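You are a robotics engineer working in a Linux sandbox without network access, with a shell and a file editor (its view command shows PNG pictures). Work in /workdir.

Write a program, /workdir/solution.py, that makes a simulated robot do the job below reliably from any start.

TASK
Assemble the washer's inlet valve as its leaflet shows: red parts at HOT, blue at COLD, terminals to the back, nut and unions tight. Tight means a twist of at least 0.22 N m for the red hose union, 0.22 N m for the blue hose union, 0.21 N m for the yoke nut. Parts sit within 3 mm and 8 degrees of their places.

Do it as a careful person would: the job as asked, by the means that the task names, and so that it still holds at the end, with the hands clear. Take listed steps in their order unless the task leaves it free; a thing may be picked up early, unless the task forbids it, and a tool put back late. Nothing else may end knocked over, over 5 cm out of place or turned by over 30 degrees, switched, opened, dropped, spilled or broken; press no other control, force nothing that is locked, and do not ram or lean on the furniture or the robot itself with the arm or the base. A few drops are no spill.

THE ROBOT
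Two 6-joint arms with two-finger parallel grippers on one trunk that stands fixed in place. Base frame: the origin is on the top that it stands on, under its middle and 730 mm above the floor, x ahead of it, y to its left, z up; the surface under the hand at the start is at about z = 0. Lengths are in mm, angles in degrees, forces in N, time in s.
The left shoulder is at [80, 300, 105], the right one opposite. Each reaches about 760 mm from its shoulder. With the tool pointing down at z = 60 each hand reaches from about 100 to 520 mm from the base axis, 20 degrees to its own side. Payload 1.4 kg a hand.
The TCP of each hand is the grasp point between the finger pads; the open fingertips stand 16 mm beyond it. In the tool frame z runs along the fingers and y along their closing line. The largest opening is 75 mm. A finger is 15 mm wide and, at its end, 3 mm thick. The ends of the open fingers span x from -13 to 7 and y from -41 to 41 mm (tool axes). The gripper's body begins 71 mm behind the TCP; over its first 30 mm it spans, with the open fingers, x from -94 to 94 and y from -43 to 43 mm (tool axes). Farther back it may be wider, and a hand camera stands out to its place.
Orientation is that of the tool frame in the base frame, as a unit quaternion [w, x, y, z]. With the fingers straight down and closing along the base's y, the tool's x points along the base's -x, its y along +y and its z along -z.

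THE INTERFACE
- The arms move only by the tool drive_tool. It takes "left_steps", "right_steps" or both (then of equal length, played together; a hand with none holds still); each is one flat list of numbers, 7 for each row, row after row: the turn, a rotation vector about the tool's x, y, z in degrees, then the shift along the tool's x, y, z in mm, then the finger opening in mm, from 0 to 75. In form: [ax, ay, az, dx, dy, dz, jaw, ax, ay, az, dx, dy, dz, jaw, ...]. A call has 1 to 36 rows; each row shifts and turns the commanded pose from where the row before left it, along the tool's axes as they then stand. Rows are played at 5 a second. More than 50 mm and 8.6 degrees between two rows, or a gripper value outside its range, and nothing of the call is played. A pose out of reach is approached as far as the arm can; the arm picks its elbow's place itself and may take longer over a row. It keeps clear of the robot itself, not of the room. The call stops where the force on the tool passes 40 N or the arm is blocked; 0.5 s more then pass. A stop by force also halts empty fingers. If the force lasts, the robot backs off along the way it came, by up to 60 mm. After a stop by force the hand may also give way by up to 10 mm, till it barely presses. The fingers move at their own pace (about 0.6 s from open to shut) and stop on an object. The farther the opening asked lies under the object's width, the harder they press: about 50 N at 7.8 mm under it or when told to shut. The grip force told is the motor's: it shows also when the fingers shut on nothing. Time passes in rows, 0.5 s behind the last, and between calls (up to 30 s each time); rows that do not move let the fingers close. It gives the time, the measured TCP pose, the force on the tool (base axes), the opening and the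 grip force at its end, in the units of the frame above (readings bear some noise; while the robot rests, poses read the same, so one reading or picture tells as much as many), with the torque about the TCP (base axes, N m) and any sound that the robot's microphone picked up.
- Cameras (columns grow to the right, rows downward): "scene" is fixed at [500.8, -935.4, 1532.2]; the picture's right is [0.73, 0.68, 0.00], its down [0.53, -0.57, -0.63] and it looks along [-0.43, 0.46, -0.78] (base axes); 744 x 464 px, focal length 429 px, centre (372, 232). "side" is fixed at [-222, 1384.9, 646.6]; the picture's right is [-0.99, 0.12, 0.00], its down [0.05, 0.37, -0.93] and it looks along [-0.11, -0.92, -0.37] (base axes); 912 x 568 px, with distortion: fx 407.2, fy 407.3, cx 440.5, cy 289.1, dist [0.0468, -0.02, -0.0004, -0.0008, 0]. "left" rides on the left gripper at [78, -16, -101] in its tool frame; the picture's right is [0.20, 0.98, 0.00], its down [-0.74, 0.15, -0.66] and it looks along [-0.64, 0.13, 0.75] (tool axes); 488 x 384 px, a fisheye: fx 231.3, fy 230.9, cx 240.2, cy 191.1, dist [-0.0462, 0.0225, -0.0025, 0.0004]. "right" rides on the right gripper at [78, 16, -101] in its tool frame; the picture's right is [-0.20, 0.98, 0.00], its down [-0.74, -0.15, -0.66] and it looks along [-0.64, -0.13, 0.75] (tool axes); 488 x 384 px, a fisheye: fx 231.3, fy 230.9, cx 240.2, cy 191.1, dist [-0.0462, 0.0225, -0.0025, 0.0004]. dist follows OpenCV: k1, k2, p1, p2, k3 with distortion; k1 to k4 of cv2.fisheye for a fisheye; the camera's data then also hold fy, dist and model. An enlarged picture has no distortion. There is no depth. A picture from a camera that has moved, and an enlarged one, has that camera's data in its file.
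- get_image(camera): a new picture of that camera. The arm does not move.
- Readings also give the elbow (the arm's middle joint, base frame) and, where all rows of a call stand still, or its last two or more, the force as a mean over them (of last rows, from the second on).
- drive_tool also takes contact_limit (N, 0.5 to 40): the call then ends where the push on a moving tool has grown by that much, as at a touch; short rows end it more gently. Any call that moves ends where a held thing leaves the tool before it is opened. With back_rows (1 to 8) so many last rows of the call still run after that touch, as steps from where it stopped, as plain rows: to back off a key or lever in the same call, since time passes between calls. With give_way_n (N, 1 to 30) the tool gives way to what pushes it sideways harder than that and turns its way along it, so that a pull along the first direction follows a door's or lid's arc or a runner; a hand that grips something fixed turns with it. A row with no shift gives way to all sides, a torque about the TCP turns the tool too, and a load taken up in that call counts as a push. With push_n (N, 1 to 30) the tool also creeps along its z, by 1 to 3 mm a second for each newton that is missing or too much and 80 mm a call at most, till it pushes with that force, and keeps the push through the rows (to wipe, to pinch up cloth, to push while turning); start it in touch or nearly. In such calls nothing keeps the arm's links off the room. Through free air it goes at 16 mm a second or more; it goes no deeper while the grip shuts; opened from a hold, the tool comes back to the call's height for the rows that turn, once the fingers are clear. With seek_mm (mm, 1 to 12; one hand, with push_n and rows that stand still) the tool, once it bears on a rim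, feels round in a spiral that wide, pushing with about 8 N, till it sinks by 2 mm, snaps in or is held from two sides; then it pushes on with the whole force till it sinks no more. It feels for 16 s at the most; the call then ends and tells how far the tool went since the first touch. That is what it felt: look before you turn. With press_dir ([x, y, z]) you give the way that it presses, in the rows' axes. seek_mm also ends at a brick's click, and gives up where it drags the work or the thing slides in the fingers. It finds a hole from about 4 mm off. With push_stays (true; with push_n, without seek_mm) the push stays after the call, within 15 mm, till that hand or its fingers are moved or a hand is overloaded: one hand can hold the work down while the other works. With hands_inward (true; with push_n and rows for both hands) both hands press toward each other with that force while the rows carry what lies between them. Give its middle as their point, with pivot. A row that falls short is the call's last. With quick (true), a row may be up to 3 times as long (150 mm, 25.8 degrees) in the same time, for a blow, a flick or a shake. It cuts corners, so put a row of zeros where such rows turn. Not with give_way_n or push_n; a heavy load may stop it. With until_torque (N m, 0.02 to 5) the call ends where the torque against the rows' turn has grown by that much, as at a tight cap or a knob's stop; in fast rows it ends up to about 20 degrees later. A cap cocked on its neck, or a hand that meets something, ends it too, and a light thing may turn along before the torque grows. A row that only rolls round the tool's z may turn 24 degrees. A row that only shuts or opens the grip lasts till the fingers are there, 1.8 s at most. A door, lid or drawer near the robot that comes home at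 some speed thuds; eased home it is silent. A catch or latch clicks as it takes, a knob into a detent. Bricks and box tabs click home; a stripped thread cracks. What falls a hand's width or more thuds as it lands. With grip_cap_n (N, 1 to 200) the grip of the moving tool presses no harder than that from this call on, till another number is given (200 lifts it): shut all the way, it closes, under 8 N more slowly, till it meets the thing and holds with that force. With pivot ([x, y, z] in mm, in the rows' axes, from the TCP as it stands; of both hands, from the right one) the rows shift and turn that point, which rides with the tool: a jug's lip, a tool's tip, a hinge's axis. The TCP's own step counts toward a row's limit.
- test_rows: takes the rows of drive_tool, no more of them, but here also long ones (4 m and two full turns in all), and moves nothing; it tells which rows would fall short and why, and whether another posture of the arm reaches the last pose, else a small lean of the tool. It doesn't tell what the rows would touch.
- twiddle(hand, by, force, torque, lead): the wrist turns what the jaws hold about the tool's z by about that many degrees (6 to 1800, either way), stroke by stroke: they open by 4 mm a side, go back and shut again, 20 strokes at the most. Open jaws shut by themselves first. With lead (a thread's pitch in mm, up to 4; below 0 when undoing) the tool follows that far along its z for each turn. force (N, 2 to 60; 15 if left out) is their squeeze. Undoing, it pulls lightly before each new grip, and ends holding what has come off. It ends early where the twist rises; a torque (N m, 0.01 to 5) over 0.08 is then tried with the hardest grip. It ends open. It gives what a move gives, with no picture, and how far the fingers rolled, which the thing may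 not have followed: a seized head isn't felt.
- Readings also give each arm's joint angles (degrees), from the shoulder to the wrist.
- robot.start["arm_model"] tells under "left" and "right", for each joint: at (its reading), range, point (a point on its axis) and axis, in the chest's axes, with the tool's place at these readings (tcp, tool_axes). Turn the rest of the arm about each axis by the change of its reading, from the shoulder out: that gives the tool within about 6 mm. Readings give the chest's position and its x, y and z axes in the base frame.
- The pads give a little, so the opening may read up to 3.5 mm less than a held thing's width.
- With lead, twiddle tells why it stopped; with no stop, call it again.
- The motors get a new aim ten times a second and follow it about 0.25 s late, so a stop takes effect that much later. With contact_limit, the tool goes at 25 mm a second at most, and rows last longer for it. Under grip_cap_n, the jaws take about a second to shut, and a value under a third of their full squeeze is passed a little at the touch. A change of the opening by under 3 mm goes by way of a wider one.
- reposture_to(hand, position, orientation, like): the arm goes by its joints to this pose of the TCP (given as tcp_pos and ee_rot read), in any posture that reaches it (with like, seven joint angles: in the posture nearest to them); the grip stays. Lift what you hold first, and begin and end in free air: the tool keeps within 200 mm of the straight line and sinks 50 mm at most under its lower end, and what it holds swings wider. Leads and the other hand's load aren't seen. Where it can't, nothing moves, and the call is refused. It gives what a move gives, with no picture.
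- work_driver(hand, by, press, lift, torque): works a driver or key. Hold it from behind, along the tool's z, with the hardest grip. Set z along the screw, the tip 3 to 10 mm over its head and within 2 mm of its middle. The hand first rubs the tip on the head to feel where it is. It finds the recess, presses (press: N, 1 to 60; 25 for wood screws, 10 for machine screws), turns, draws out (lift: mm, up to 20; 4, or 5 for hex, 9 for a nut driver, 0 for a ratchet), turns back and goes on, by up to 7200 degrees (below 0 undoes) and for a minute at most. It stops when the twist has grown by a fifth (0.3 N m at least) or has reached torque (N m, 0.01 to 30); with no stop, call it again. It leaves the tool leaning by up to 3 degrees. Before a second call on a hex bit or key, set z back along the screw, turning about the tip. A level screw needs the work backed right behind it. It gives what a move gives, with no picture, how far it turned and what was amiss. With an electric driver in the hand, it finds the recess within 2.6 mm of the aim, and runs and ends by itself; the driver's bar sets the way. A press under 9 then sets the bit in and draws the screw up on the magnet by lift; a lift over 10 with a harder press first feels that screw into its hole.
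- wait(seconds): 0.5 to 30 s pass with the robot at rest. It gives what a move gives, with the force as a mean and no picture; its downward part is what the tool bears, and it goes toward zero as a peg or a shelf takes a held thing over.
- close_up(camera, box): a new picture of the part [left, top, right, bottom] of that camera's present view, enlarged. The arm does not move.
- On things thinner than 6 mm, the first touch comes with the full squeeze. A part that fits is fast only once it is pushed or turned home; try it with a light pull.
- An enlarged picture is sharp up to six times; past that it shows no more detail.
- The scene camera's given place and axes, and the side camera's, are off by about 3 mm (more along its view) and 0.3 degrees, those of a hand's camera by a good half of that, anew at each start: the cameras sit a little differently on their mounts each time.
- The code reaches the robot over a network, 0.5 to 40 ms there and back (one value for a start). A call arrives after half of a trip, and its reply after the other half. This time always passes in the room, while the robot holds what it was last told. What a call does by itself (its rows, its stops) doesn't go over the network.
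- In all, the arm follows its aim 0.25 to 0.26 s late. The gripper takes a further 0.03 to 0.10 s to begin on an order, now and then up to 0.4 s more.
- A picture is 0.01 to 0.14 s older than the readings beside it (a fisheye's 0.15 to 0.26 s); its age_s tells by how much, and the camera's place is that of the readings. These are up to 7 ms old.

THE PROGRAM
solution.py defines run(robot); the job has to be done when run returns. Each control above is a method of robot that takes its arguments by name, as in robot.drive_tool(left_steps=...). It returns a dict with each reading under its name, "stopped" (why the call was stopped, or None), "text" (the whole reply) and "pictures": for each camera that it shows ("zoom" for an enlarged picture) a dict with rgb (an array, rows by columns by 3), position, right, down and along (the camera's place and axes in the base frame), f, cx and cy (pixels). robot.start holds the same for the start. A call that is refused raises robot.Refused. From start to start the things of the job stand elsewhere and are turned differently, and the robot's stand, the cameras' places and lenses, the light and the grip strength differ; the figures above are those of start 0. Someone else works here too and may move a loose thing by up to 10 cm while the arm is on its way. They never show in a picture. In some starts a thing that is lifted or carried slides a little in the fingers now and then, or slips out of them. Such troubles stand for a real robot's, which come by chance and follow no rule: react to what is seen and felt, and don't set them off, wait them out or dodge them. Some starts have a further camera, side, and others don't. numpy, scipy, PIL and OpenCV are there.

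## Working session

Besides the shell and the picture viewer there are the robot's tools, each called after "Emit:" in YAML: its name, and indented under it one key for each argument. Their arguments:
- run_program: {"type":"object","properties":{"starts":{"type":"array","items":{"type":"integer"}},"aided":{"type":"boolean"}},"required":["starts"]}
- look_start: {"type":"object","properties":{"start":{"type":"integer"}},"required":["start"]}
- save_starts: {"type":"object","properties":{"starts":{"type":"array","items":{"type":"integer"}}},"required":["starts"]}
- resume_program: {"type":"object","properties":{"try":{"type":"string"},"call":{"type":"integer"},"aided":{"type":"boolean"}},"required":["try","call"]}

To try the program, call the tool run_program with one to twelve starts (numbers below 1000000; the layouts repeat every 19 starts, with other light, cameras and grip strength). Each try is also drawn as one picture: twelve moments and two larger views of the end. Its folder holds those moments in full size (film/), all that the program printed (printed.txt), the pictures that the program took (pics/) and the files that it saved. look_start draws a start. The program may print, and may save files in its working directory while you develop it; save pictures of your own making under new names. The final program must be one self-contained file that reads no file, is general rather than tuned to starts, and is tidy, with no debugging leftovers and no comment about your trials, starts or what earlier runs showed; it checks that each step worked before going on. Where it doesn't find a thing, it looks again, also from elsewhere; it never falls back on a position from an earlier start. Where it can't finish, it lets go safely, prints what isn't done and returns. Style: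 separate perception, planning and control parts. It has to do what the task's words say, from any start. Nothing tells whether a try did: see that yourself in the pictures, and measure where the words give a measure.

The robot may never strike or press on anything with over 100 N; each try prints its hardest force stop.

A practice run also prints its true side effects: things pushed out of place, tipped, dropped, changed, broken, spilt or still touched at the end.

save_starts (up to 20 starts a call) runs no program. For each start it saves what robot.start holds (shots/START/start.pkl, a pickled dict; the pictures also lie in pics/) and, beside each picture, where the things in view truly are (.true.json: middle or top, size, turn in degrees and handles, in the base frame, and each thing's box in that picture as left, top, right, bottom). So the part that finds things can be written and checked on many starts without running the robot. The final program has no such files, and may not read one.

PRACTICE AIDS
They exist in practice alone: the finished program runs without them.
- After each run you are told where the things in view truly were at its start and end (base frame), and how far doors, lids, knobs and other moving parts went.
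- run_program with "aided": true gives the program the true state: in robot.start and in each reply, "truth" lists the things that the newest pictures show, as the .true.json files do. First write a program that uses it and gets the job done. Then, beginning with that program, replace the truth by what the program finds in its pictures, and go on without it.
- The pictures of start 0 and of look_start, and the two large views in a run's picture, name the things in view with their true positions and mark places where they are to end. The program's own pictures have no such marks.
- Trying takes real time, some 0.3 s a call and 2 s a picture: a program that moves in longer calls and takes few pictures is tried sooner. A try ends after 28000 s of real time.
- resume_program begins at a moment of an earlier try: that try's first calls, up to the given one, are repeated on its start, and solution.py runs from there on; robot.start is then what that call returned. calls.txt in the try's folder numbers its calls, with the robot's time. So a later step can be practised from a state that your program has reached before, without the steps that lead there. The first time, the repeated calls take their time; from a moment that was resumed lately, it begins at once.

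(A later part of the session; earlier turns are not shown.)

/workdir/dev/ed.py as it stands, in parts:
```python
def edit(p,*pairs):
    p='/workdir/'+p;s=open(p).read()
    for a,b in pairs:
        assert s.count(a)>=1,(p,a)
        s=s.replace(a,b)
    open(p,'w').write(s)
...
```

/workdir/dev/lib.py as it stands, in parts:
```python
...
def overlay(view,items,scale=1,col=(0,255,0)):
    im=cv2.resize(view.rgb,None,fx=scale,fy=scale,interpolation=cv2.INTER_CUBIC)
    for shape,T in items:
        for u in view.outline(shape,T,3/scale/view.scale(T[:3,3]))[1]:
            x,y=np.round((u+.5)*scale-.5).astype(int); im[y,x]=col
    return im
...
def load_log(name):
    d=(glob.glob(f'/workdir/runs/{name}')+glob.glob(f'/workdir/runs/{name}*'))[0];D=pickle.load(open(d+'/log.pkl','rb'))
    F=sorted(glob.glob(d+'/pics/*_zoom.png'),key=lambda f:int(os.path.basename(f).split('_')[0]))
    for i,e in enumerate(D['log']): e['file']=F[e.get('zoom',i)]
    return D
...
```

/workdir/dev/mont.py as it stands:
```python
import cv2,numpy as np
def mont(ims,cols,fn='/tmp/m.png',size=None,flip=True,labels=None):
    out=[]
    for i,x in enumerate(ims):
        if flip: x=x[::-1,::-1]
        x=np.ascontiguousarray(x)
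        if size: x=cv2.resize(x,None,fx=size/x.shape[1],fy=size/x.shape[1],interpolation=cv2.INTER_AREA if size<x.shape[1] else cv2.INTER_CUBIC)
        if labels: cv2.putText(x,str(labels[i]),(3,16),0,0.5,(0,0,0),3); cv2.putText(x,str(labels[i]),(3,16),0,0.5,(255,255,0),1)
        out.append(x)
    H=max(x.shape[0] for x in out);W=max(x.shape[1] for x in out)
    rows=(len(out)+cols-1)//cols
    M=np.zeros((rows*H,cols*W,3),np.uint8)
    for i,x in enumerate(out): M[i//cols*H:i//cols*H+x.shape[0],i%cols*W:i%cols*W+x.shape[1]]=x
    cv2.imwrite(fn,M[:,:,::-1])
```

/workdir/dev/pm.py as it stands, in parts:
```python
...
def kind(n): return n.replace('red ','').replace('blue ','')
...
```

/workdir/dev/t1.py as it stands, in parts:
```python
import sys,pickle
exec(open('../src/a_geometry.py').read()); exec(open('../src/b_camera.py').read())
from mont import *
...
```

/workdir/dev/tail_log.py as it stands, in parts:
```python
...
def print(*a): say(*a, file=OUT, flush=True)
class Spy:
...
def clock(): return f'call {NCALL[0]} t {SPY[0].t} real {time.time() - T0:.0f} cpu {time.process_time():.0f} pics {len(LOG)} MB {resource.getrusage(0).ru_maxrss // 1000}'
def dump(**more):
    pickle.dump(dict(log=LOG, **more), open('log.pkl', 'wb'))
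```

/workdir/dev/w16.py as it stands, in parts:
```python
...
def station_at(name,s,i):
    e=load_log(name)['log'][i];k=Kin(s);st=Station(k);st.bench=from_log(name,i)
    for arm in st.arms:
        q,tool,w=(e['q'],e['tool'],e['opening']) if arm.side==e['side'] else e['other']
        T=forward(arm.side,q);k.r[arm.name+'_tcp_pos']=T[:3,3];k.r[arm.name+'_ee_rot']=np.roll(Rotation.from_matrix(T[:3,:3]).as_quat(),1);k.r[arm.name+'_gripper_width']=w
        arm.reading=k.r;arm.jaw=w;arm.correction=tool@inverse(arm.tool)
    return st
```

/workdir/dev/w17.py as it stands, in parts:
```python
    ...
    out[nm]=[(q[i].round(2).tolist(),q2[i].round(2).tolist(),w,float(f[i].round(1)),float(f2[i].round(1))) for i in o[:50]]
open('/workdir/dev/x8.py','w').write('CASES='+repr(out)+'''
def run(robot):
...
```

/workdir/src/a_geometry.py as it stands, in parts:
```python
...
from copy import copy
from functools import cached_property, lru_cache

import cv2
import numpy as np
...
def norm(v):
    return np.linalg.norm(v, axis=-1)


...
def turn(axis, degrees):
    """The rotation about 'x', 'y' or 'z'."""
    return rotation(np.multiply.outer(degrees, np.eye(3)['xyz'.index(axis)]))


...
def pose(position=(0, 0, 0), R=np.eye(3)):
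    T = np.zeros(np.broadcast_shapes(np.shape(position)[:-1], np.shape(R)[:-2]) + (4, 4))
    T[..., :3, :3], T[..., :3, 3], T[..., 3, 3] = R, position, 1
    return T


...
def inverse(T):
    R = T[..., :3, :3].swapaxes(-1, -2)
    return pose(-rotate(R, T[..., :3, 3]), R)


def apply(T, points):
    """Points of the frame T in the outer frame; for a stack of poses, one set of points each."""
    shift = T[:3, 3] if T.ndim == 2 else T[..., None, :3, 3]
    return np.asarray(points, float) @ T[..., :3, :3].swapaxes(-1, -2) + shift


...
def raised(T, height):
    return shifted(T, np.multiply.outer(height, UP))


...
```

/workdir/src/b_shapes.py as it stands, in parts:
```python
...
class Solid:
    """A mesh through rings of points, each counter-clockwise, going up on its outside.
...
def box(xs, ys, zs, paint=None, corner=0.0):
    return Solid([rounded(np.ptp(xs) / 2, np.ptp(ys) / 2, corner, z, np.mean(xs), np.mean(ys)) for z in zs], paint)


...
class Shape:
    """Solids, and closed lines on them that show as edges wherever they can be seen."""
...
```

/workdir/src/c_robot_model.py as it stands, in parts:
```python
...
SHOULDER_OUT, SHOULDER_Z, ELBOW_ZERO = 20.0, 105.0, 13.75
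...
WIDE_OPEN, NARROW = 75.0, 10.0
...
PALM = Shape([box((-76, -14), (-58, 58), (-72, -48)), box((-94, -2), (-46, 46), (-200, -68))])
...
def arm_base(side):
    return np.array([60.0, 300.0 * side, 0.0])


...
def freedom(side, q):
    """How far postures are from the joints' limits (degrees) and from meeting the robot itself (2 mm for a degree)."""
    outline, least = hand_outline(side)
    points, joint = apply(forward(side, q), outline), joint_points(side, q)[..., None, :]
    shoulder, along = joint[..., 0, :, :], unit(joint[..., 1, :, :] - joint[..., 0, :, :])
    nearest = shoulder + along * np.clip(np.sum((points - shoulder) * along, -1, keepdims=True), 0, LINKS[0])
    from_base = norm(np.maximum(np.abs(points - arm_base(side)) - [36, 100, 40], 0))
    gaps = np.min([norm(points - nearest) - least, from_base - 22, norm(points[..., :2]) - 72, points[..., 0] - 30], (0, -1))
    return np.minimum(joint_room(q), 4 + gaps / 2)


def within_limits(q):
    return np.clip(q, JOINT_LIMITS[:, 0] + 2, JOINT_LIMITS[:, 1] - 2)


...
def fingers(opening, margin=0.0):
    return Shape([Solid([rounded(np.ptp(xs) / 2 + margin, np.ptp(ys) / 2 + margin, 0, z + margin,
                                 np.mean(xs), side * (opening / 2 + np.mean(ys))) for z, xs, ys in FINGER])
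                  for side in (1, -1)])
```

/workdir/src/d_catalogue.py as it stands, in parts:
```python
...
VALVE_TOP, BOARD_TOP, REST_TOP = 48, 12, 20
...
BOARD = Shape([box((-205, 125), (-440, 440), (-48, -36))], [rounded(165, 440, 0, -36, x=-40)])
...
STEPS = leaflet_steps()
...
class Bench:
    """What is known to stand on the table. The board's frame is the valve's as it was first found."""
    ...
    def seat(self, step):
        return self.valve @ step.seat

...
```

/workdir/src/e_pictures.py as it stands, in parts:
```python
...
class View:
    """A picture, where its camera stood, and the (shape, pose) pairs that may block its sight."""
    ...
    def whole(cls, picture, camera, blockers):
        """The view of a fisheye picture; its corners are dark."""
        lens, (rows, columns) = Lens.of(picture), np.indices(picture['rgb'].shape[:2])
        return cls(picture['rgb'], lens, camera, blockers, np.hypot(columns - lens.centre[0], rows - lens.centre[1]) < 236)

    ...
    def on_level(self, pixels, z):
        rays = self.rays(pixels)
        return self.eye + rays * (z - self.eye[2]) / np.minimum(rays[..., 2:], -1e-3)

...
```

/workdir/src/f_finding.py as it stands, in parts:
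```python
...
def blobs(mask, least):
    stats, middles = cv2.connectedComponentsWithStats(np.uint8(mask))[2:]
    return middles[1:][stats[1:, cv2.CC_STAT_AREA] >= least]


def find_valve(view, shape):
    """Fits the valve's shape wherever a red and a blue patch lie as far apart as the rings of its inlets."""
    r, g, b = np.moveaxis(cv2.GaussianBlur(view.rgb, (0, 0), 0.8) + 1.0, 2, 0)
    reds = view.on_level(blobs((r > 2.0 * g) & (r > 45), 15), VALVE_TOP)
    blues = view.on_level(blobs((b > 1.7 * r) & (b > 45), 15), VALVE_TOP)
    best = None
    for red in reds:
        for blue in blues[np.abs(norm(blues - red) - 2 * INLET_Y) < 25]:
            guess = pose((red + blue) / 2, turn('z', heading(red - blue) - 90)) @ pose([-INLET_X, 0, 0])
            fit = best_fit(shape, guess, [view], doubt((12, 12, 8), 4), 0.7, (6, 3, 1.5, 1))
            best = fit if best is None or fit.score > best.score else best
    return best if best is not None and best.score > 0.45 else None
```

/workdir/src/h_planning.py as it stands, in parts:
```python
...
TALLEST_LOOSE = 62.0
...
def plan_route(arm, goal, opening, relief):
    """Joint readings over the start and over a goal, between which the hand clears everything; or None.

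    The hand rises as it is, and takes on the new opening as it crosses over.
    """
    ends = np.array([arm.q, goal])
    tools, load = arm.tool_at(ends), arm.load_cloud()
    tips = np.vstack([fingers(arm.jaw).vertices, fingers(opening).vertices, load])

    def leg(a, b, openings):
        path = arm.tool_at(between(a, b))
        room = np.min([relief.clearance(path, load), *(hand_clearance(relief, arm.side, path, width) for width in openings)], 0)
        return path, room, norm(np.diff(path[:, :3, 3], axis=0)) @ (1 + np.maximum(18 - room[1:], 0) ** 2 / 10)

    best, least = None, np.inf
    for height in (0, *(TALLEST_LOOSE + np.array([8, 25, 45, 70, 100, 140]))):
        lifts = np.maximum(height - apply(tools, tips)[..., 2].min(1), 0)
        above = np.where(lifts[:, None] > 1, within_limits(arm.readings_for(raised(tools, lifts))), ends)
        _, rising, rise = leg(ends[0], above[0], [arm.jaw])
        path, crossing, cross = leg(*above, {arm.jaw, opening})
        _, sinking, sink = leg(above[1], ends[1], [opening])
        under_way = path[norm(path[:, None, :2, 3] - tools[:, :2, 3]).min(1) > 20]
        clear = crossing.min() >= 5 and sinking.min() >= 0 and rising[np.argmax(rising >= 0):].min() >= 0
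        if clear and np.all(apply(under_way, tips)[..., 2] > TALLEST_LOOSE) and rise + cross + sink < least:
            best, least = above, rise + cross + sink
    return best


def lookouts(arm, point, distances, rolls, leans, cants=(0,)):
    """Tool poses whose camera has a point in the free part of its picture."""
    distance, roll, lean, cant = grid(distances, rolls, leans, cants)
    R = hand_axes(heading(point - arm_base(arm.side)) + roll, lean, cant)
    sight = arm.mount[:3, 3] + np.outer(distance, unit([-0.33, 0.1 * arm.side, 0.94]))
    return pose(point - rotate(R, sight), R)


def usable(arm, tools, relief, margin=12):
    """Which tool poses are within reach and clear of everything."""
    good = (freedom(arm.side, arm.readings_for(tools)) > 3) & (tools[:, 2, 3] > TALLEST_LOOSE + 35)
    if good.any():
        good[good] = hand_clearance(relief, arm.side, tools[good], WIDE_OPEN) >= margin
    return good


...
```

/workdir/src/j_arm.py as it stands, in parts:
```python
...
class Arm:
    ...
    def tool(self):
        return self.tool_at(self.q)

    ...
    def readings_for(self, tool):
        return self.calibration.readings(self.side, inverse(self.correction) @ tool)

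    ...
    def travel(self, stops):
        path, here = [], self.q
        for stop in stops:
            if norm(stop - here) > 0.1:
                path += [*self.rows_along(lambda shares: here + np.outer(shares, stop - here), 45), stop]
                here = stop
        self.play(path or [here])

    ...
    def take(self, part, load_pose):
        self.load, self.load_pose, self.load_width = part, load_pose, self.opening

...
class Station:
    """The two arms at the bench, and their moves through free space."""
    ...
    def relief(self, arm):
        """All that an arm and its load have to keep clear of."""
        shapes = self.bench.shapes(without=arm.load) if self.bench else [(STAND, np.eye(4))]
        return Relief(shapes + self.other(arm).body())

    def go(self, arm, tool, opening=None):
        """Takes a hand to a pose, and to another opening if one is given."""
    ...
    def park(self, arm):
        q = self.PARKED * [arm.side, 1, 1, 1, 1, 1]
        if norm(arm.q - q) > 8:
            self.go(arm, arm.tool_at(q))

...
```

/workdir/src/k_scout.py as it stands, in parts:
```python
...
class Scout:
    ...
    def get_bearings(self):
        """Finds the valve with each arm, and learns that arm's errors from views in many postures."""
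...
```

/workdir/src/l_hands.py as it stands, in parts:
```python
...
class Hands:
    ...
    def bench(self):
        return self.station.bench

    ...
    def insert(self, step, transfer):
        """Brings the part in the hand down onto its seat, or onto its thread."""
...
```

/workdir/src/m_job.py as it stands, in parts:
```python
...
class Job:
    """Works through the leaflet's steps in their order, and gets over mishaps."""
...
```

```bash
cd /workdir && cat dev/ed.py && cat > /tmp/e1.py <<'E'
import sys; sys.path.insert(0,'/workdir/dev')
from ed import *
edit('src/f_finding.py',
("""    reds = view.on_level(blobs((r > 2.0 * g) & (r > 45), 15), VALVE_TOP)
    blues = view.on_level(blobs((b > 1.7 * r) & (b > 45), 15), VALVE_TOP)
    best = None
    for red in reds:
""","""    reds = view.on_level(blobs((r > 2.0 * g) & (r > 45), 15), VALVE_TOP)
    blues = view.on_level(blobs((b > 1.7 * r) & (b > 45), 15), VALVE_TOP)
    best = None
    for red in reds[norm(reds - view.eye) < 480]:
"""))
edit('src/c_robot_model.py',
("""    gaps = np.min([norm(points - nearest) - least, from_base - 22, norm(points[..., :2]) - 72, points[..., 0] - 30], (0, -1))
""","""    from_arms = np.minimum(norm(points - nearest), norm(points - arm_base(-side) - [SHOULDER_OUT, 0, SHOULDER_Z]))
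    gaps = np.min([from_arms - least, from_base - 22, norm(points[..., :2]) - 72, points[..., 0] - 30], (0, -1))
"""))
edit('src/h_planning.py',
("""    best, least = None, np.inf
    for height in (0, *(TALLEST_LOOSE + np.array([8, 25, 45, 70, 100, 140]))):
        lifts = np.maximum(height - apply(tools, tips)[..., 2].min(1), 0)
        above = np.where(lifts[:, None] > 1, within_limits(arm.readings_for(raised(tools, lifts))), ends)
        _, rising, rise = leg(ends[0], above[0], [arm.jaw])
        path, crossing, cross = leg(*above, {arm.jaw, opening})
        _, sinking, sink = leg(above[1], ends[1], [opening])
        under_way = path[norm(path[:, None, :2, 3] - tools[:, :2, 3]).min(1) > 20]
        clear = crossing.min() >= 5 and sinking.min() >= 0 and rising[np.argmax(rising >= 0):].min() >= 0
        if clear and np.all(apply(under_way, tips)[..., 2] > TALLEST_LOOSE) and rise + cross + sink < least:
            best, least = above, rise + cross + sink
    return best
""","""    def route(heights):
        lifts = np.maximum(heights - apply(tools, tips)[..., 2].min(1), 0)
        above = np.where(lifts[:, None] > 1, within_limits(arm.readings_for(raised(tools, lifts))), ends)
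        _, rising, rise = leg(ends[0], above[0], [arm.jaw])
        path, crossing, cross = leg(*above, {arm.jaw, opening})
        _, sinking, sink = leg(above[1], ends[1], [opening])
        under_way = path[norm(path[:, None, :2, 3] - tools[:, :2, 3]).min(1) > 20]
        clear = crossing.min() >= 5 and sinking.min() >= 0 and rising[np.argmax(rising >= 0):].min() >= 0
        return [(rise + cross + sink, above)] if clear and np.all(apply(under_way, tips)[..., 2] > TALLEST_LOOSE) else []

    levels = [0, *(TALLEST_LOOSE + np.array([8, 25, 45, 70, 100, 140]))]
    for choices in (zip(levels, levels), permutations(levels, 2)):
        routes = [found for heights in choices for found in route(np.array(heights))]
        if routes:
            return min(routes, key=lambda found: found[0])[1]
    return None
"""))
edit('src/a_geometry.py',("from functools import cached_property, lru_cache\n","from functools import cached_property, lru_cache\nfrom itertools import permutations\n"))
edit('src/j_arm.py',("np.outer(shares, stop - here), 45), stop]","np.outer(shares, stop - here), 30), stop]"))
E
python3 /tmp/e1.py && cat > dev/x7.py <<'E'

def run(robot):
    robot = Spy(robot); job = Job(robot); st = job.station; shots = []
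    starts = [(a.side, a.q, a.opening) for a in st.arms]
    job.scout.get_bearings(); print('bearings', clock())
    for arm, (side, q, w) in zip(st.arms, starts):
        shots.append(dict(side=side, tool=st.calibration.tool(side, q), opening=w, mount=arm.mount, picture=arm.first_picture, tag='start'))
    def shot(arm, tag):
        r = robot.get_image(camera=arm.name)
        shots.append(dict(side=arm.side, tool=arm.tool, opening=arm.opening, mount=arm.mount, picture=r['pictures'][arm.name], tag=tag))
    for arm in st.arms:
        shot(arm, 'park')
        point = apply(st.bench.valve, [170, 210 * arm.side, 20])
        tools = lookouts(arm, point, [380, 420], [0], [30, 40])
        tools = tools[usable(arm, tools, st.relief(arm), 18)]
        st.go(arm, tools[0], NARROW); shot(arm, 'look'); print(arm.q, arm.tool[:3, 3])
        st.park(arm)
    print('end', clock()); dump(shots=shots, valve=st.bench.valve)
E
./mk.sh dev/x7.py '{}' && cd dev && python3 - <<'E'
from w16 import *
st=station_at('036_start27',8,161);b=st.bench;arm=st.arms[1]
part=[t for t in b.things if t.kind.name=='red coil'][0]
arm.take(part,inverse(arm.tool)@part.pose);arm.jaw=0
step=STEPS[6];tool=raised(b.seat(step)@inverse(arm.load_pose),step.entry+10);goal=arm.readings_for(tool)
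t=time.time();print(plan_route(arm,goal,0,st.relief(arm)),time.time()-t)
e=load_log('036_start28')['log'][285];print(freedom(-1,e['q']))
for x,y in((422,120),(372,-80),(422,20),(372,70)):
  st=Station(Kin(5));st.bench=Bench(pose([x,y,48.]))
  for a in st.arms: st.park(a)
  for arm in st.arms:
        point = apply(st.bench.valve, [170, 210 * arm.side, 20])
        tools = lookouts(arm, point, [380, 420], [0], [30, 40]);print(usable(arm, tools, st.relief(arm), 18),tools[0][:3,3].round())
E
```

```text
def edit(p,*pairs):
    p='/workdir/'+p;s=open(p).read()
    for a,b in pairs:
        assert s.count(a)>=1,(p,a)
        s=s.replace(a,b)
    open(p,'w').write(s)
def cut(p,a,b,new):
    p='/workdir/'+p;s=open(p).read();i=s.index(a);j=s.index(b,i+1) if b else len(s)
    open(p,'w').write(s[:i]+new+s[j:])
2248 solution.py
[[-1.72 -4.64 87.97 62.85  5.17 10.41]
 [47.22 47.53 34.58 71.65 23.24 41.93]] 0.5231156349182129
-1.9457321260170062
[ True  True  True  True] [426. 300. 266.]
[ True  True False  True] [ 428. -132.  267.]
[ True  True  True  True] [377. 167. 266.]
[ True  True  True  True] [ 373. -272.  267.]
[ True  True  True  True] [423. 232. 266.]
[ True  True  True  True] [ 423. -203.  267.]
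[ True  True  True  True] [374. 267. 266.]
[ True  True  True  True] [ 376. -172.  267.]
```

Emit:
run_program:
  starts: [11,12,6,0,3,7,15,4,16,2]
  aided: true

```text
start 11: the program ran to its end; ended at 59 s after 44 calls; force stops 0; side effects: none; picture: runs/037_start11/film.png
truly, at the start (base frame, mm): diaphragm middle [566.0, 356.0, 11.0], turned 37.0 degrees; plunger middle [239.0, 364.0, 26.0], turned 73.0 degrees; plunger guide middle [344.0, 293.0, 35.0], turned -94.0 degrees; red coil middle [341.0, -330.0, 29.0], turned 46.0 degrees; strainer middle [506.0, 191.0, 28.0], turned -23.0 degrees; hose washer middle [289.0, 210.0, 22.0], turned -90.0 degrees; diaphragm middle [232.0, -331.0, 20.0], turned 23.0 degrees; plunger guide middle [528.0, -231.0, 35.0], turned 144.0 degrees; blue coil middle [415.0, 197.0, 29.0], turned -95.0 degrees; strainer middle [396.0, -157.0, 28.0], turned 73.0 degrees; hose washer middle [289.0, -170.0, 22.0], turned -90.0 degrees; coil yoke middle [279.0, 95.0, 22.0], turned -90.0 degrees; red hose union middle [441.0, -260.0, 35.0], turned -111.0 degrees; blue hose union middle [365.0, 384.0, 35.0], turned -150.0 degrees; yoke nut middle [287.0, -4.0, 21.0], turned -78.0 degrees; valve body middle [422.0, 20.0, 60.0], turned -90.0 degrees
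truly, at the end (base frame, mm): diaphragm middle [566.0, 356.0, 11.0], turned 37.0 degrees; plunger middle [239.0, 364.0, 26.0], turned 73.0 degrees; plunger guide middle [344.0, 293.0, 35.0], turned -94.0 degrees; red coil middle [341.0, -330.0, 29.0], turned 46.0 degrees; strainer middle [506.0, 191.0, 28.0], turned -23.0 degrees; hose washer middle [289.0, 210.0, 22.0], turned -90.0 degrees; diaphragm middle [232.0, -331.0, 20.0], turned 23.0 degrees; plunger guide middle [528.0, -231.0, 35.0], turned 144.0 degrees; blue coil middle [415.0, 197.0, 29.0], turned -95.0 degrees; strainer middle [396.0, -157.0, 28.0], turned 73.0 degrees; hose washer middle [289.0, -170.0, 22.0], turned -90.0 degrees; coil yoke middle [279.0, 95.0, 22.0], turned -90.0 degrees; red hose union middle [441.0, -260.0, 35.0], turned -111.0 degrees; blue hose union middle [365.0, 384.0, 35.0], turned -150.0 degrees; yoke nut middle [287.0, -4.0, 21.0], turned -78.0 degrees; dryer ball middle [282.0, -611.0, 26.0], turned -176.0 degrees

start 12: the program ran to its end; ended at 60 s after 44 calls; force stops 0; side effects: none; picture: runs/037_start12/film.png
truly, at the start (base frame, mm): diaphragm middle [330.0, 328.0, 20.0], turned 116.0 degrees; plunger middle [367.0, 183.0, 26.0], turned 169.0 degrees; plunger guide middle [394.0, 364.0, 35.0], turned -109.0 degrees; red coil middle [468.0, -249.0, 29.0], turned -130.0 degrees; strainer middle [484.0, 332.0, 28.0], turned 120.0 degrees; hose washer middle [239.0, 210.0, 22.0], turned -90.0 degrees; diaphragm middle [354.0, -379.0, 20.0], turned 18.0 degrees; plunger middle [368.0, -327.0, 26.0], turned -175.0 degrees; plunger guide middle [229.0, -298.0, 35.0], turned -14.0 degrees; blue coil middle [316.0, 404.0, 29.0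], turned 126.0 degrees; strainer middle [231.0, -34.0, 28.0], turned 167.0 degrees; hose washer middle [239.0, -170.0, 22.0], turned -90.0 degrees; coil yoke middle [229.0, 95.0, 22.0], turned -90.0 degrees; red hose union middle [201.0, -235.0, 35.0], turned 10.0 degrees; blue hose union middle [192.0, 356.0, 35.0], turned 28.0 degrees; yoke nut middle [169.0, -32.0, 21.0], turned -35.0 degrees
truly, at the end (base frame, mm): diaphragm middle [330.0, 328.0, 20.0], turned 116.0 degrees; plunger middle [367.0, 183.0, 26.0], turned 169.0 degrees; plunger guide middle [394.0, 364.0, 35.0], turned -109.0 degrees; red coil middle [468.0, -249.0, 29.0], turned -130.0 degrees; strainer middle [484.0, 332.0, 28.0], turned 120.0 degrees; diaphragm middle [354.0, -379.0, 20.0], turned 18.0 degrees; plunger middle [368.0, -327.0, 26.0], turned -175.0 degrees; plunger guide middle [229.0, -298.0, 35.0], turned -14.0 degrees; blue coil middle [316.0, 404.0, 29.0], turned 126.0 degrees; strainer middle [231.0, -34.0, 28.0], turned 167.0 degrees; hose washer middle [239.0, -170.0, 22.0], turned -90.0 degrees; coil yoke middle [229.0, 95.0, 22.0], turned -90.0 degrees; red hose union middle [201.0, -235.0, 35.0], turned 10.0 degrees; blue hose union middle [192.0, 356.0, 35.0], turned 28.0 degrees; yoke nut middle [169.0, -32.0, 21.0], turned -35.0 degrees; dryer ball middle [232.0, -611.0, 26.0], turned -176.0 degrees

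start 6: the program ran to its end; ended at 60 s after 44 calls; force stops 0; side effects: none; picture: runs/037_start6/film.png
truly, at the start (base frame, mm): diaphragm middle [205.0, 246.0, 14.0], turned 64.0 degrees; plunger middle [441.0, 331.0, 26.0], turned 127.0 degrees; plunger guide middle [451.0, 261.0, 35.0], turned -179.0 degrees; red coil middle [247.0, -336.0, 29.0], turned 169.0 degrees; strainer middle [350.0, 174.0, 28.0], turned 21.0 degrees; hose washer middle [289.0, 110.0, 22.0], turned -90.0 degrees; diaphragm middle [377.0, -310.0, 20.0], turned -88.0 degrees; plunger middle [236.0, -214.0, 26.0], turned -145.0 degrees; plunger guide middle [577.0, -337.0, 23.0], turned 26.0 degrees; blue coil middle [559.0, 250.0, 26.0], turned 63.0 degrees; strainer middle [218.0, -143.0, 28.0], turned 98.0 degrees; hose washer middle [289.0, -270.0, 22.0], turned -90.0 degrees; coil yoke middle [279.0, -5.0, 22.0], turned -90.0 degrees; red hose union middle [351.0, -399.0, 35.0], turned 172.0 degrees; blue hose union middle [192.0, 128.0, 23.0], turned -130.0 degrees; yoke nut middle [277.0, -185.0, 21.0], turned 91.0 degrees
truly, at the end (base frame, mm): diaphragm middle [205.0, 246.0, 14.0], turned 64.0 degrees; plunger middle [441.0, 331.0, 26.0], turned 127.0 degrees; plunger guide middle [451.0, 261.0, 35.0], turned -179.0 degrees; red coil middle [247.0, -336.0, 29.0], turned 169.0 degrees; strainer middle [350.0, 174.0, 28.0], turned 21.0 degrees; hose washer middle [289.0, 110.0, 22.0], turned -90.0 degrees; diaphragm middle [377.0, -310.0, 20.0], turned -88.0 degrees; plunger guide middle [577.0, -337.0, 23.0], turned 26.0 degrees; blue coil middle [559.0, 250.0, 26.0], turned 63.0 degrees; strainer middle [218.0, -143.0, 28.0], turned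 98.0 degrees; hose washer middle [289.0, -270.0, 22.0], turned -90.0 degrees; coil yoke middle [279.0, -5.0, 22.0], turned -90.0 degrees; red hose union middle [351.0, -399.0, 35.0], turned 172.0 degrees; blue hose union middle [192.0, 128.0, 23.0], turned -130.0 degrees; yoke nut middle [277.0, -185.0, 21.0], turned 91.0 degrees; dryer ball middle [282.0, -711.0, 26.0], turned -176.0 degrees

start 0: the program ran to its end; ended at 59 s after 44 calls; force stops 0; side effects: none; picture: runs/037_start0/film.png
truly, at the start (base frame, mm): diaphragm middle [455.0, 284.0, 20.0], turned -36.0 degrees; plunger middle [325.0, 370.0, 26.0], turned 4.0 degrees; plunger guide middle [389.0, 226.0, 35.0], turned 58.0 degrees; red coil middle [423.0, -367.0, 29.0], turned 56.0 degrees; strainer middle [501.0, 231.0, 28.0], turned -145.0 degrees; hose washer middle [289.0, 210.0, 22.0], turned -90.0 degrees; diaphragm middle [204.0, -210.0, 14.0], turned 95.0 degrees; plunger middle [219.0, -300.0, 26.0], turned -147.0 degrees; plunger guide middle [503.0, -315.0, 35.0], turned -152.0 degrees; blue coil middle [401.0, 397.0, 29.0], turned 174.0 degrees; strainer middle [300.0, -319.0, 28.0], turned -165.0 degrees; hose washer middle [289.0, -170.0, 22.0], turned -90.0 degrees; coil yoke middle [279.0, 95.0, 22.0], turned -90.0 degrees; red hose union middle [409.0, -291.0, 35.0], turned -130.0 degrees; blue hose union middle [195.0, 231.0, 28.0], turned 125.0 degrees; yoke nut middle [275.0, -17.0, 21.0], turned -105.0 degrees
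truly, at the end (base frame, mm): diaphragm middle [455.0, 284.0, 20.0], turned -36.0 degrees; plunger middle [325.0, 370.0, 26.0], turned 4.0 degrees; plunger guide middle [389.0, 226.0, 35.0], turned 58.0 degrees; red coil middle [423.0, -367.0, 29.0], turned 56.0 degrees; strainer middle [501.0, 231.0, 28.0], turned -145.0 degrees; hose washer middle [289.0, 210.0, 22.0], turned -90.0 degrees; diaphragm middle [204.0, -210.0, 14.0], turned 95.0 degrees; plunger middle [219.0, -300.0, 26.0], turned -147.0 degrees; plunger guide middle [503.0, -315.0, 35.0], turned -152.0 degrees; blue coil middle [401.0, 397.0, 29.0], turned 174.0 degrees; strainer middle [300.0, -319.0, 28.0], turned -165.0 degrees; hose washer middle [289.0, -170.0, 22.0], turned -90.0 degrees; coil yoke middle [279.0, 95.0, 22.0], turned -90.0 degrees; red hose union middle [409.0, -291.0, 35.0], turned -130.0 degrees; blue hose union middle [195.0, 231.0, 28.0], turned 125.0 degrees; yoke nut middle [275.0, -17.0, 21.0], turned -105.0 degrees

start 3: the program ran to its end; ended at 59 s after 44 calls; force stops 0; side effects: none; picture: runs/037_start3/film.png
truly, at the start (base frame, mm): diaphragm middle [520.0, 190.0, 20.0], turned -179.0 degrees; plunger middle [333.0, 254.0, 26.0], turned -38.0 degrees; plunger guide middle [175.0, 30.0, 13.0], turned -116.0 degrees; red coil middle [348.0, -261.0, 29.0], turned -90.0 degrees; strainer middle [497.0, 270.0, 28.0], turned 7.0 degrees; hose washer middle [289.0, 110.0, 22.0], turned -90.0 degrees; diaphragm middle [479.0, -476.0, 20.0], turned -22.0 degrees; plunger middle [399.0, -427.0, 26.0], turned 53.0 degrees; plunger guide middle [566.0, -380.0, 23.0], turned -11.0 degrees; blue coil middle [188.0, 213.0, 22.0],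 turned -157.0 degrees; strainer middle [292.0, -390.0, 28.0], turned -73.0 degrees; hose washer middle [289.0, -270.0, 22.0], turned -90.0 degrees; coil yoke middle [279.0, -5.0, 22.0], turned -90.0 degrees; red hose union middle [263.0, -447.0, 35.0], turned 141.0 degrees; blue hose union middle [195.0, 126.0, 28.0], turned 56.0 degrees; yoke nut middle [239.0, -137.0, 21.0], turned 177.0 degrees
truly, at the end (base frame, mm): diaphragm middle [520.0, 190.0, 20.0], turned -179.0 degrees; plunger middle [333.0, 254.0, 26.0], turned -38.0 degrees; plunger guide middle [175.0, 30.0, 13.0], turned -116.0 degrees; red coil middle [348.0, -261.0, 29.0], turned -90.0 degrees; strainer middle [497.0, 270.0, 28.0], turned 7.0 degrees; diaphragm middle [479.0, -476.0, 20.0], turned -22.0 degrees; plunger middle [399.0, -427.0, 26.0], turned 53.0 degrees; plunger guide middle [566.0, -380.0, 23.0], turned -11.0 degrees; blue coil middle [188.0, 213.0, 22.0], turned -157.0 degrees; strainer middle [292.0, -390.0, 28.0], turned -73.0 degrees; hose washer middle [289.0, -270.0, 22.0], turned -90.0 degrees; coil yoke middle [279.0, -5.0, 22.0], turned -90.0 degrees; red hose union middle [263.0, -447.0, 35.0], turned 141.0 degrees; blue hose union middle [195.0, 126.0, 28.0], turned 56.0 degrees; yoke nut middle [239.0, -137.0, 21.0], turned 177.0 degrees; dryer ball middle [282.0, -711.0, 26.0], turned -176.0 degrees

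start 7: the program ran to its end; ended at 62 s after 44 calls; force stops 0; side effects: none; picture: runs/037_start7/film.png
truly, at the start (base frame, mm): diaphragm middle [492.0, 388.0, 20.0], turned 32.0 degrees; plunger middle [335.0, 374.0, 26.0], turned 54.0 degrees; plunger guide middle [169.0, 201.0, 13.0], turned -103.0 degrees; red coil middle [511.0, -341.0, 29.0], turned -62.0 degrees; strainer middle [561.0, 256.0, 16.0], turned 17.0 degrees; hose washer middle [289.0, 210.0, 22.0], turned -90.0 degrees; diaphragm middle [386.0, -134.0, 20.0], turned 7.0 degrees; plunger middle [257.0, -195.0, 26.0], turned -179.0 degrees; plunger guide middle [435.0, -370.0, 35.0], turned 57.0 degrees; blue coil middle [297.0, -62.0, 29.0], turned -9.0 degrees; strainer middle [241.0, -129.0, 28.0], turned -145.0 degrees; hose washer middle [289.0, -170.0, 22.0], turned -90.0 degrees; coil yoke middle [279.0, 95.0, 22.0], turned -90.0 degrees; red hose union middle [339.0, -273.0, 35.0], turned -12.0 degrees; blue hose union middle [134.0, 347.0, 15.0], turned -48.0 degrees; yoke nut middle [193.0, -73.0, 9.0], turned -111.0 degrees
truly, at the end (base frame, mm): diaphragm middle [492.0, 388.0, 20.0], turned 32.0 degrees; plunger middle [335.0, 374.0, 26.0], turned 54.0 degrees; plunger guide middle [169.0, 201.0, 13.0], turned -103.0 degrees; red coil middle [511.0, -341.0, 29.0], turned -62.0 degrees; strainer middle [561.0, 256.0, 16.0], turned 17.0 degrees; diaphragm middle [386.0, -134.0, 20.0], turned 7.0 degrees; plunger guide middle [435.0, -370.0, 35.0], turned 57.0 degrees; blue coil middle [297.0, -62.0, 29.0], turned -9.0 degrees; strainer middle [241.0, -129.0, 28.0], turned -145.0 degrees; hose washer middle [289.0, -170.0, 22.0], turned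 -90.0 degrees; coil yoke middle [279.0, 95.0, 22.0], turned -90.0 degrees; red hose union middle [339.0, -273.0, 35.0], turned -12.0 degrees; blue hose union middle [134.0, 347.0, 15.0], turned -48.0 degrees; yoke nut middle [193.0, -73.0, 9.0], turned -111.0 degrees; dryer ball middle [282.0, -611.0, 26.0], turned -176.0 degrees; dryer ball middle [360.0, -652.0, 26.0], turned -35.0 degrees

start 15: the program ran to its end; ended at 59 s after 44 calls; force stops 0; side effects: none; picture: runs/037_start15/film.png
truly, at the start (base frame, mm): diaphragm middle [204.0, 126.0, 14.0], turned -97.0 degrees; plunger middle [460.0, 434.0, 26.0], turned 77.0 degrees; plunger guide middle [591.0, 304.0, 13.0], turned -81.0 degrees; red coil middle [406.0, -179.0, 29.0], turned 161.0 degrees; strainer middle [176.0, 324.0, 8.0], turned -90.0 degrees; hose washer middle [289.0, 210.0, 22.0], turned -90.0 degrees; diaphragm middle [352.0, -265.0, 20.0], turned -79.0 degrees; plunger middle [349.0, -162.0, 26.0], turned -98.0 degrees; plunger guide middle [241.0, -110.0, 35.0], turned -25.0 degrees; blue coil middle [480.0, 181.0, 29.0], turned 17.0 degrees; strainer middle [306.0, -205.0, 28.0], turned 101.0 degrees; hose washer middle [289.0, -170.0, 22.0], turned -90.0 degrees; coil yoke middle [279.0, 95.0, 22.0], turned -90.0 degrees; red hose union middle [225.0, -253.0, 35.0], turned 45.0 degrees; blue hose union middle [195.0, 262.0, 28.0], turned -163.0 degrees; yoke nut middle [300.0, -17.0, 21.0], turned -81.0 degrees
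truly, at the end (base frame, mm): diaphragm middle [204.0, 126.0, 14.0], turned -97.0 degrees; plunger middle [460.0, 434.0, 26.0], turned 77.0 degrees; plunger guide middle [591.0, 304.0, 13.0], turned -81.0 degrees; red coil middle [406.0, -179.0, 29.0], turned 161.0 degrees; strainer middle [176.0, 324.0, 8.0], turned -90.0 degrees; diaphragm middle [352.0, -265.0, 20.0], turned -79.0 degrees; plunger middle [349.0, -162.0, 26.0], turned -98.0 degrees; plunger guide middle [241.0, -110.0, 35.0], turned -25.0 degrees; blue coil middle [480.0, 181.0, 29.0], turned 17.0 degrees; strainer middle [306.0, -205.0, 28.0], turned 101.0 degrees; hose washer middle [289.0, -170.0, 22.0], turned -90.0 degrees; coil yoke middle [279.0, 95.0, 22.0], turned -90.0 degrees; red hose union middle [225.0, -253.0, 35.0], turned 45.0 degrees; blue hose union middle [195.0, 262.0, 28.0], turned -163.0 degrees; yoke nut middle [300.0, -17.0, 21.0], turned -81.0 degrees; dryer ball middle [282.0, -611.0, 26.0], turned -176.0 degrees

start 4: the program ran to its end; ended at 62 s after 44 calls; force stops 0; side effects: none; picture: runs/037_start4/film.png
truly, at the start (base frame, mm): diaphragm middle [226.0, 158.0, 20.0], turned 113.0 degrees; plunger middle [299.0, 161.0, 26.0], turned -87.0 degrees; plunger guide middle [537.0, 300.0, 35.0], turned -112.0 degrees; red coil middle [189.0, -215.0, 17.0], turned -65.0 degrees; strainer middle [201.0, 39.0, 16.0], turned 8.0 degrees; hose washer middle [289.0, 110.0, 22.0], turned -90.0 degrees; diaphragm middle [535.0, -369.0, 20.0], turned -168.0 degrees; plunger middle [528.0, -205.0, 26.0], turned 36.0 degrees; plunger guide middle [300.0, -416.0, 35.0], turned -30.0 degrees; blue coil middle [439.0, 328.0, 29.0], turned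 129.0 degrees; strainer middle [217.0, -101.0, 28.0], turned -53.0 degrees; hose washer middle [289.0, -270.0, 22.0], turned -90.0 degrees; coil yoke middle [279.0, -5.0, 22.0], turned -90.0 degrees; red hose union middle [364.0, -405.0, 35.0], turned -70.0 degrees; blue hose union middle [252.0, 229.0, 35.0], turned 88.0 degrees; yoke nut middle [313.0, -155.0, 21.0], turned -105.0 degrees
truly, at the end (base frame, mm): diaphragm middle [226.0, 158.0, 20.0], turned 113.0 degrees; plunger middle [299.0, 161.0, 26.0], turned -87.0 degrees; plunger guide middle [537.0, 300.0, 35.0], turned -112.0 degrees; red coil middle [189.0, -215.0, 17.0], turned -65.0 degrees; strainer middle [201.0, 39.0, 16.0], turned 8.0 degrees; hose washer middle [289.0, 110.0, 22.0], turned -90.0 degrees; diaphragm middle [535.0, -369.0, 20.0], turned -168.0 degrees; plunger middle [528.0, -205.0, 26.0], turned 36.0 degrees; plunger guide middle [300.0, -416.0, 35.0], turned -30.0 degrees; blue coil middle [439.0, 328.0, 29.0], turned 129.0 degrees; strainer middle [217.0, -101.0, 28.0], turned -53.0 degrees; hose washer middle [289.0, -270.0, 22.0], turned -90.0 degrees; coil yoke middle [279.0, -5.0, 22.0], turned -90.0 degrees; red hose union middle [364.0, -405.0, 35.0], turned -70.0 degrees; blue hose union middle [252.0, 229.0, 35.0], turned 88.0 degrees; yoke nut middle [313.0, -155.0, 21.0], turned -105.0 degrees

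start 16: the program ran to its end; ended at 59 s after 44 calls; force stops 0; side effects: none; picture: runs/037_start16/film.png
truly, at the start (base frame, mm): diaphragm middle [541.0, 274.0, 20.0], turned -13.0 degrees; plunger guide middle [355.0, 234.0, 35.0], turned -105.0 degrees; red coil middle [323.0, -331.0, 29.0], turned -102.0 degrees; strainer middle [364.0, 380.0, 28.0], turned -74.0 degrees; hose washer middle [289.0, 210.0, 22.0], turned -90.0 degrees; diaphragm middle [578.0, -312.0, 8.0], turned 34.0 degrees; plunger middle [539.0, -212.0, 26.0], turned -101.0 degrees; plunger guide middle [497.0, -182.0, 35.0], turned -92.0 degrees; blue coil middle [184.0, 152.0, 17.0], turned 169.0 degrees; strainer middle [332.0, -216.0, 28.0], turned 112.0 degrees; hose washer middle [289.0, -170.0, 22.0], turned -90.0 degrees; coil yoke middle [279.0, 95.0, 22.0], turned -90.0 degrees; red hose union middle [272.0, -220.0, 35.0], turned -168.0 degrees; blue hose union middle [248.0, 364.0, 35.0], turned 126.0 degrees; yoke nut middle [307.0, -60.0, 21.0], turned -54.0 degrees; valve body middle [422.0, 20.0, 60.0], turned -90.0 degrees
truly, at the end (base frame, mm): diaphragm middle [541.0, 274.0, 20.0], turned -13.0 degrees; plunger guide middle [355.0, 234.0, 35.0], turned -105.0 degrees; red coil middle [323.0, -331.0, 29.0], turned -102.0 degrees; strainer middle [364.0, 380.0, 28.0], turned -74.0 degrees; diaphragm middle [578.0, -312.0, 8.0], turned 34.0 degrees; plunger middle [539.0, -212.0, 26.0], turned -101.0 degrees; plunger guide middle [497.0, -182.0, 35.0], turned -92.0 degrees; blue coil middle [184.0, 152.0, 17.0], turned 169.0 degrees; strainer middle [332.0, -216.0, 28.0], turned 112.0 degrees; hose washer middle [289.0, -170.0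, 22.0], turned -90.0 degrees; coil yoke middle [279.0, 95.0, 22.0], turned -90.0 degrees; red hose union middle [272.0, -220.0, 35.0], turned -168.0 degrees; blue hose union middle [248.0, 364.0, 35.0], turned 126.0 degrees; yoke nut middle [307.0, -60.0, 21.0], turned -54.0 degrees; dryer ball middle [282.0, -611.0, 26.0], turned -176.0 degrees; dryer ball middle [360.0, -652.0, 26.0], turned -35.0 degrees

start 2: the program ran to its end; ended at 58 s after 44 calls; force stops 0; side effects: none; picture: runs/037_start2/film.png
truly, at the start (base frame, mm): diaphragm middle [501.0, 227.0, 20.0], turned -56.0 degrees; plunger middle [441.0, 174.0, 26.0], turned 0.0 degrees; plunger guide middle [222.0, 223.0, 35.0], turned -136.0 degrees; red coil middle [185.0, 11.0, 17.0], turned -123.0 degrees; strainer middle [250.0, 349.0, 28.0], turned -170.0 degrees; hose washer middle [289.0, 210.0, 22.0], turned -90.0 degrees; diaphragm middle [377.0, -372.0, 20.0], turned -69.0 degrees; plunger middle [519.0, -195.0, 26.0], turned 110.0 degrees; plunger guide middle [294.0, -359.0, 35.0], turned -114.0 degrees; blue coil middle [469.0, 357.0, 29.0], turned -80.0 degrees; strainer middle [271.0, -122.0, 28.0], turned -62.0 degrees; hose washer middle [289.0, -170.0, 22.0], turned -90.0 degrees; coil yoke middle [279.0, 95.0, 22.0], turned -90.0 degrees; red hose union middle [235.0, -236.0, 35.0], turned -109.0 degrees; blue hose union middle [311.0, 264.0, 35.0], turned 127.0 degrees; yoke nut middle [204.0, -130.0, 13.0], turned 58.0 degrees
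truly, at the end (base frame, mm): diaphragm middle [501.0, 227.0, 20.0], turned -56.0 degrees; plunger middle [441.0, 174.0, 26.0], turned 0.0 degrees; plunger guide middle [222.0, 223.0, 35.0], turned -136.0 degrees; red coil middle [185.0, 11.0, 17.0], turned -123.0 degrees; strainer middle [250.0, 349.0, 28.0], turned -170.0 degrees; hose washer middle [289.0, 210.0, 22.0], turned -90.0 degrees; diaphragm middle [377.0, -372.0, 20.0], turned -69.0 degrees; plunger middle [519.0, -195.0, 26.0], turned 110.0 degrees; plunger guide middle [294.0, -359.0, 35.0], turned -114.0 degrees; blue coil middle [469.0, 357.0, 29.0], turned -80.0 degrees; strainer middle [271.0, -122.0, 28.0], turned -62.0 degrees; hose washer middle [289.0, -170.0, 22.0], turned -90.0 degrees; coil yoke middle [279.0, 95.0, 22.0], turned -90.0 degrees; red hose union middle [235.0, -236.0, 35.0], turned -109.0 degrees; blue hose union middle [311.0, 264.0, 35.0], turned 127.0 degrees; yoke nut middle [204.0, -130.0, 13.0], turned 58.0 degrees
```

```bash
cd /workdir/dev && export OMP_NUM_THREADS=1 OPENBLAS_NUM_THREADS=1 && grep -h "^end" ../runs/037_*/out.txt; rm -f /tmp/m.png; cat > w21.py <<'E'
from lib import *
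def shots(s):
    D=pickle.load(open(f'/workdir/runs/037_start{s}/log.pkl','rb'))
    return D['valve'],[(e['tag'],View.whole(e['picture'],e['tool']@e['mount'],[(fingers(e['opening'],0.5),e['tool']),(PALM,e['tool'])])) for e in D['shots']]
def card(lean=27,w=210,h=297):
    T=pose(R=turn('y',lean))
    return Shape([Solid(apply(T,box((0,1),(-w,w),(0,h)).rings))])
if __name__=='__main__':
    ims=[];lab=[]
    for s in (11,0):
        V,S=shots(s)
        for tag,v in S:
            ims.append(overlay(v,[(card(),V@pose([132,0,-48])),(BOARD,V)],2));lab.append(f'{s} {tag}')
    mont(ims,3,size=620,labels=lab)
E
python3 w21.py
```

```text
end call 44 t 59.3 real 53 cpu 6 pics 16 MB 224
end call 44 t 58.8 real 56 cpu 7 pics 16 MB 292
end call 44 t 60.3 real 59 cpu 9 pics 16 MB 534
end call 44 t 58.9 real 56 cpu 6 pics 16 MB 167
end call 44 t 58.8 real 56 cpu 7 pics 16 MB 225
end call 44 t 58.4 real 54 cpu 6 pics 16 MB 168
end call 44 t 59.2 real 54 cpu 7 pics 16 MB 223
end call 44 t 62.0 real 59 cpu 8 pics 16 MB 386
end call 44 t 59.6 real 54 cpu 6 pics 16 MB 165
end call 44 t 61.9 real 57 cpu 8 pics 16 MB 267
```

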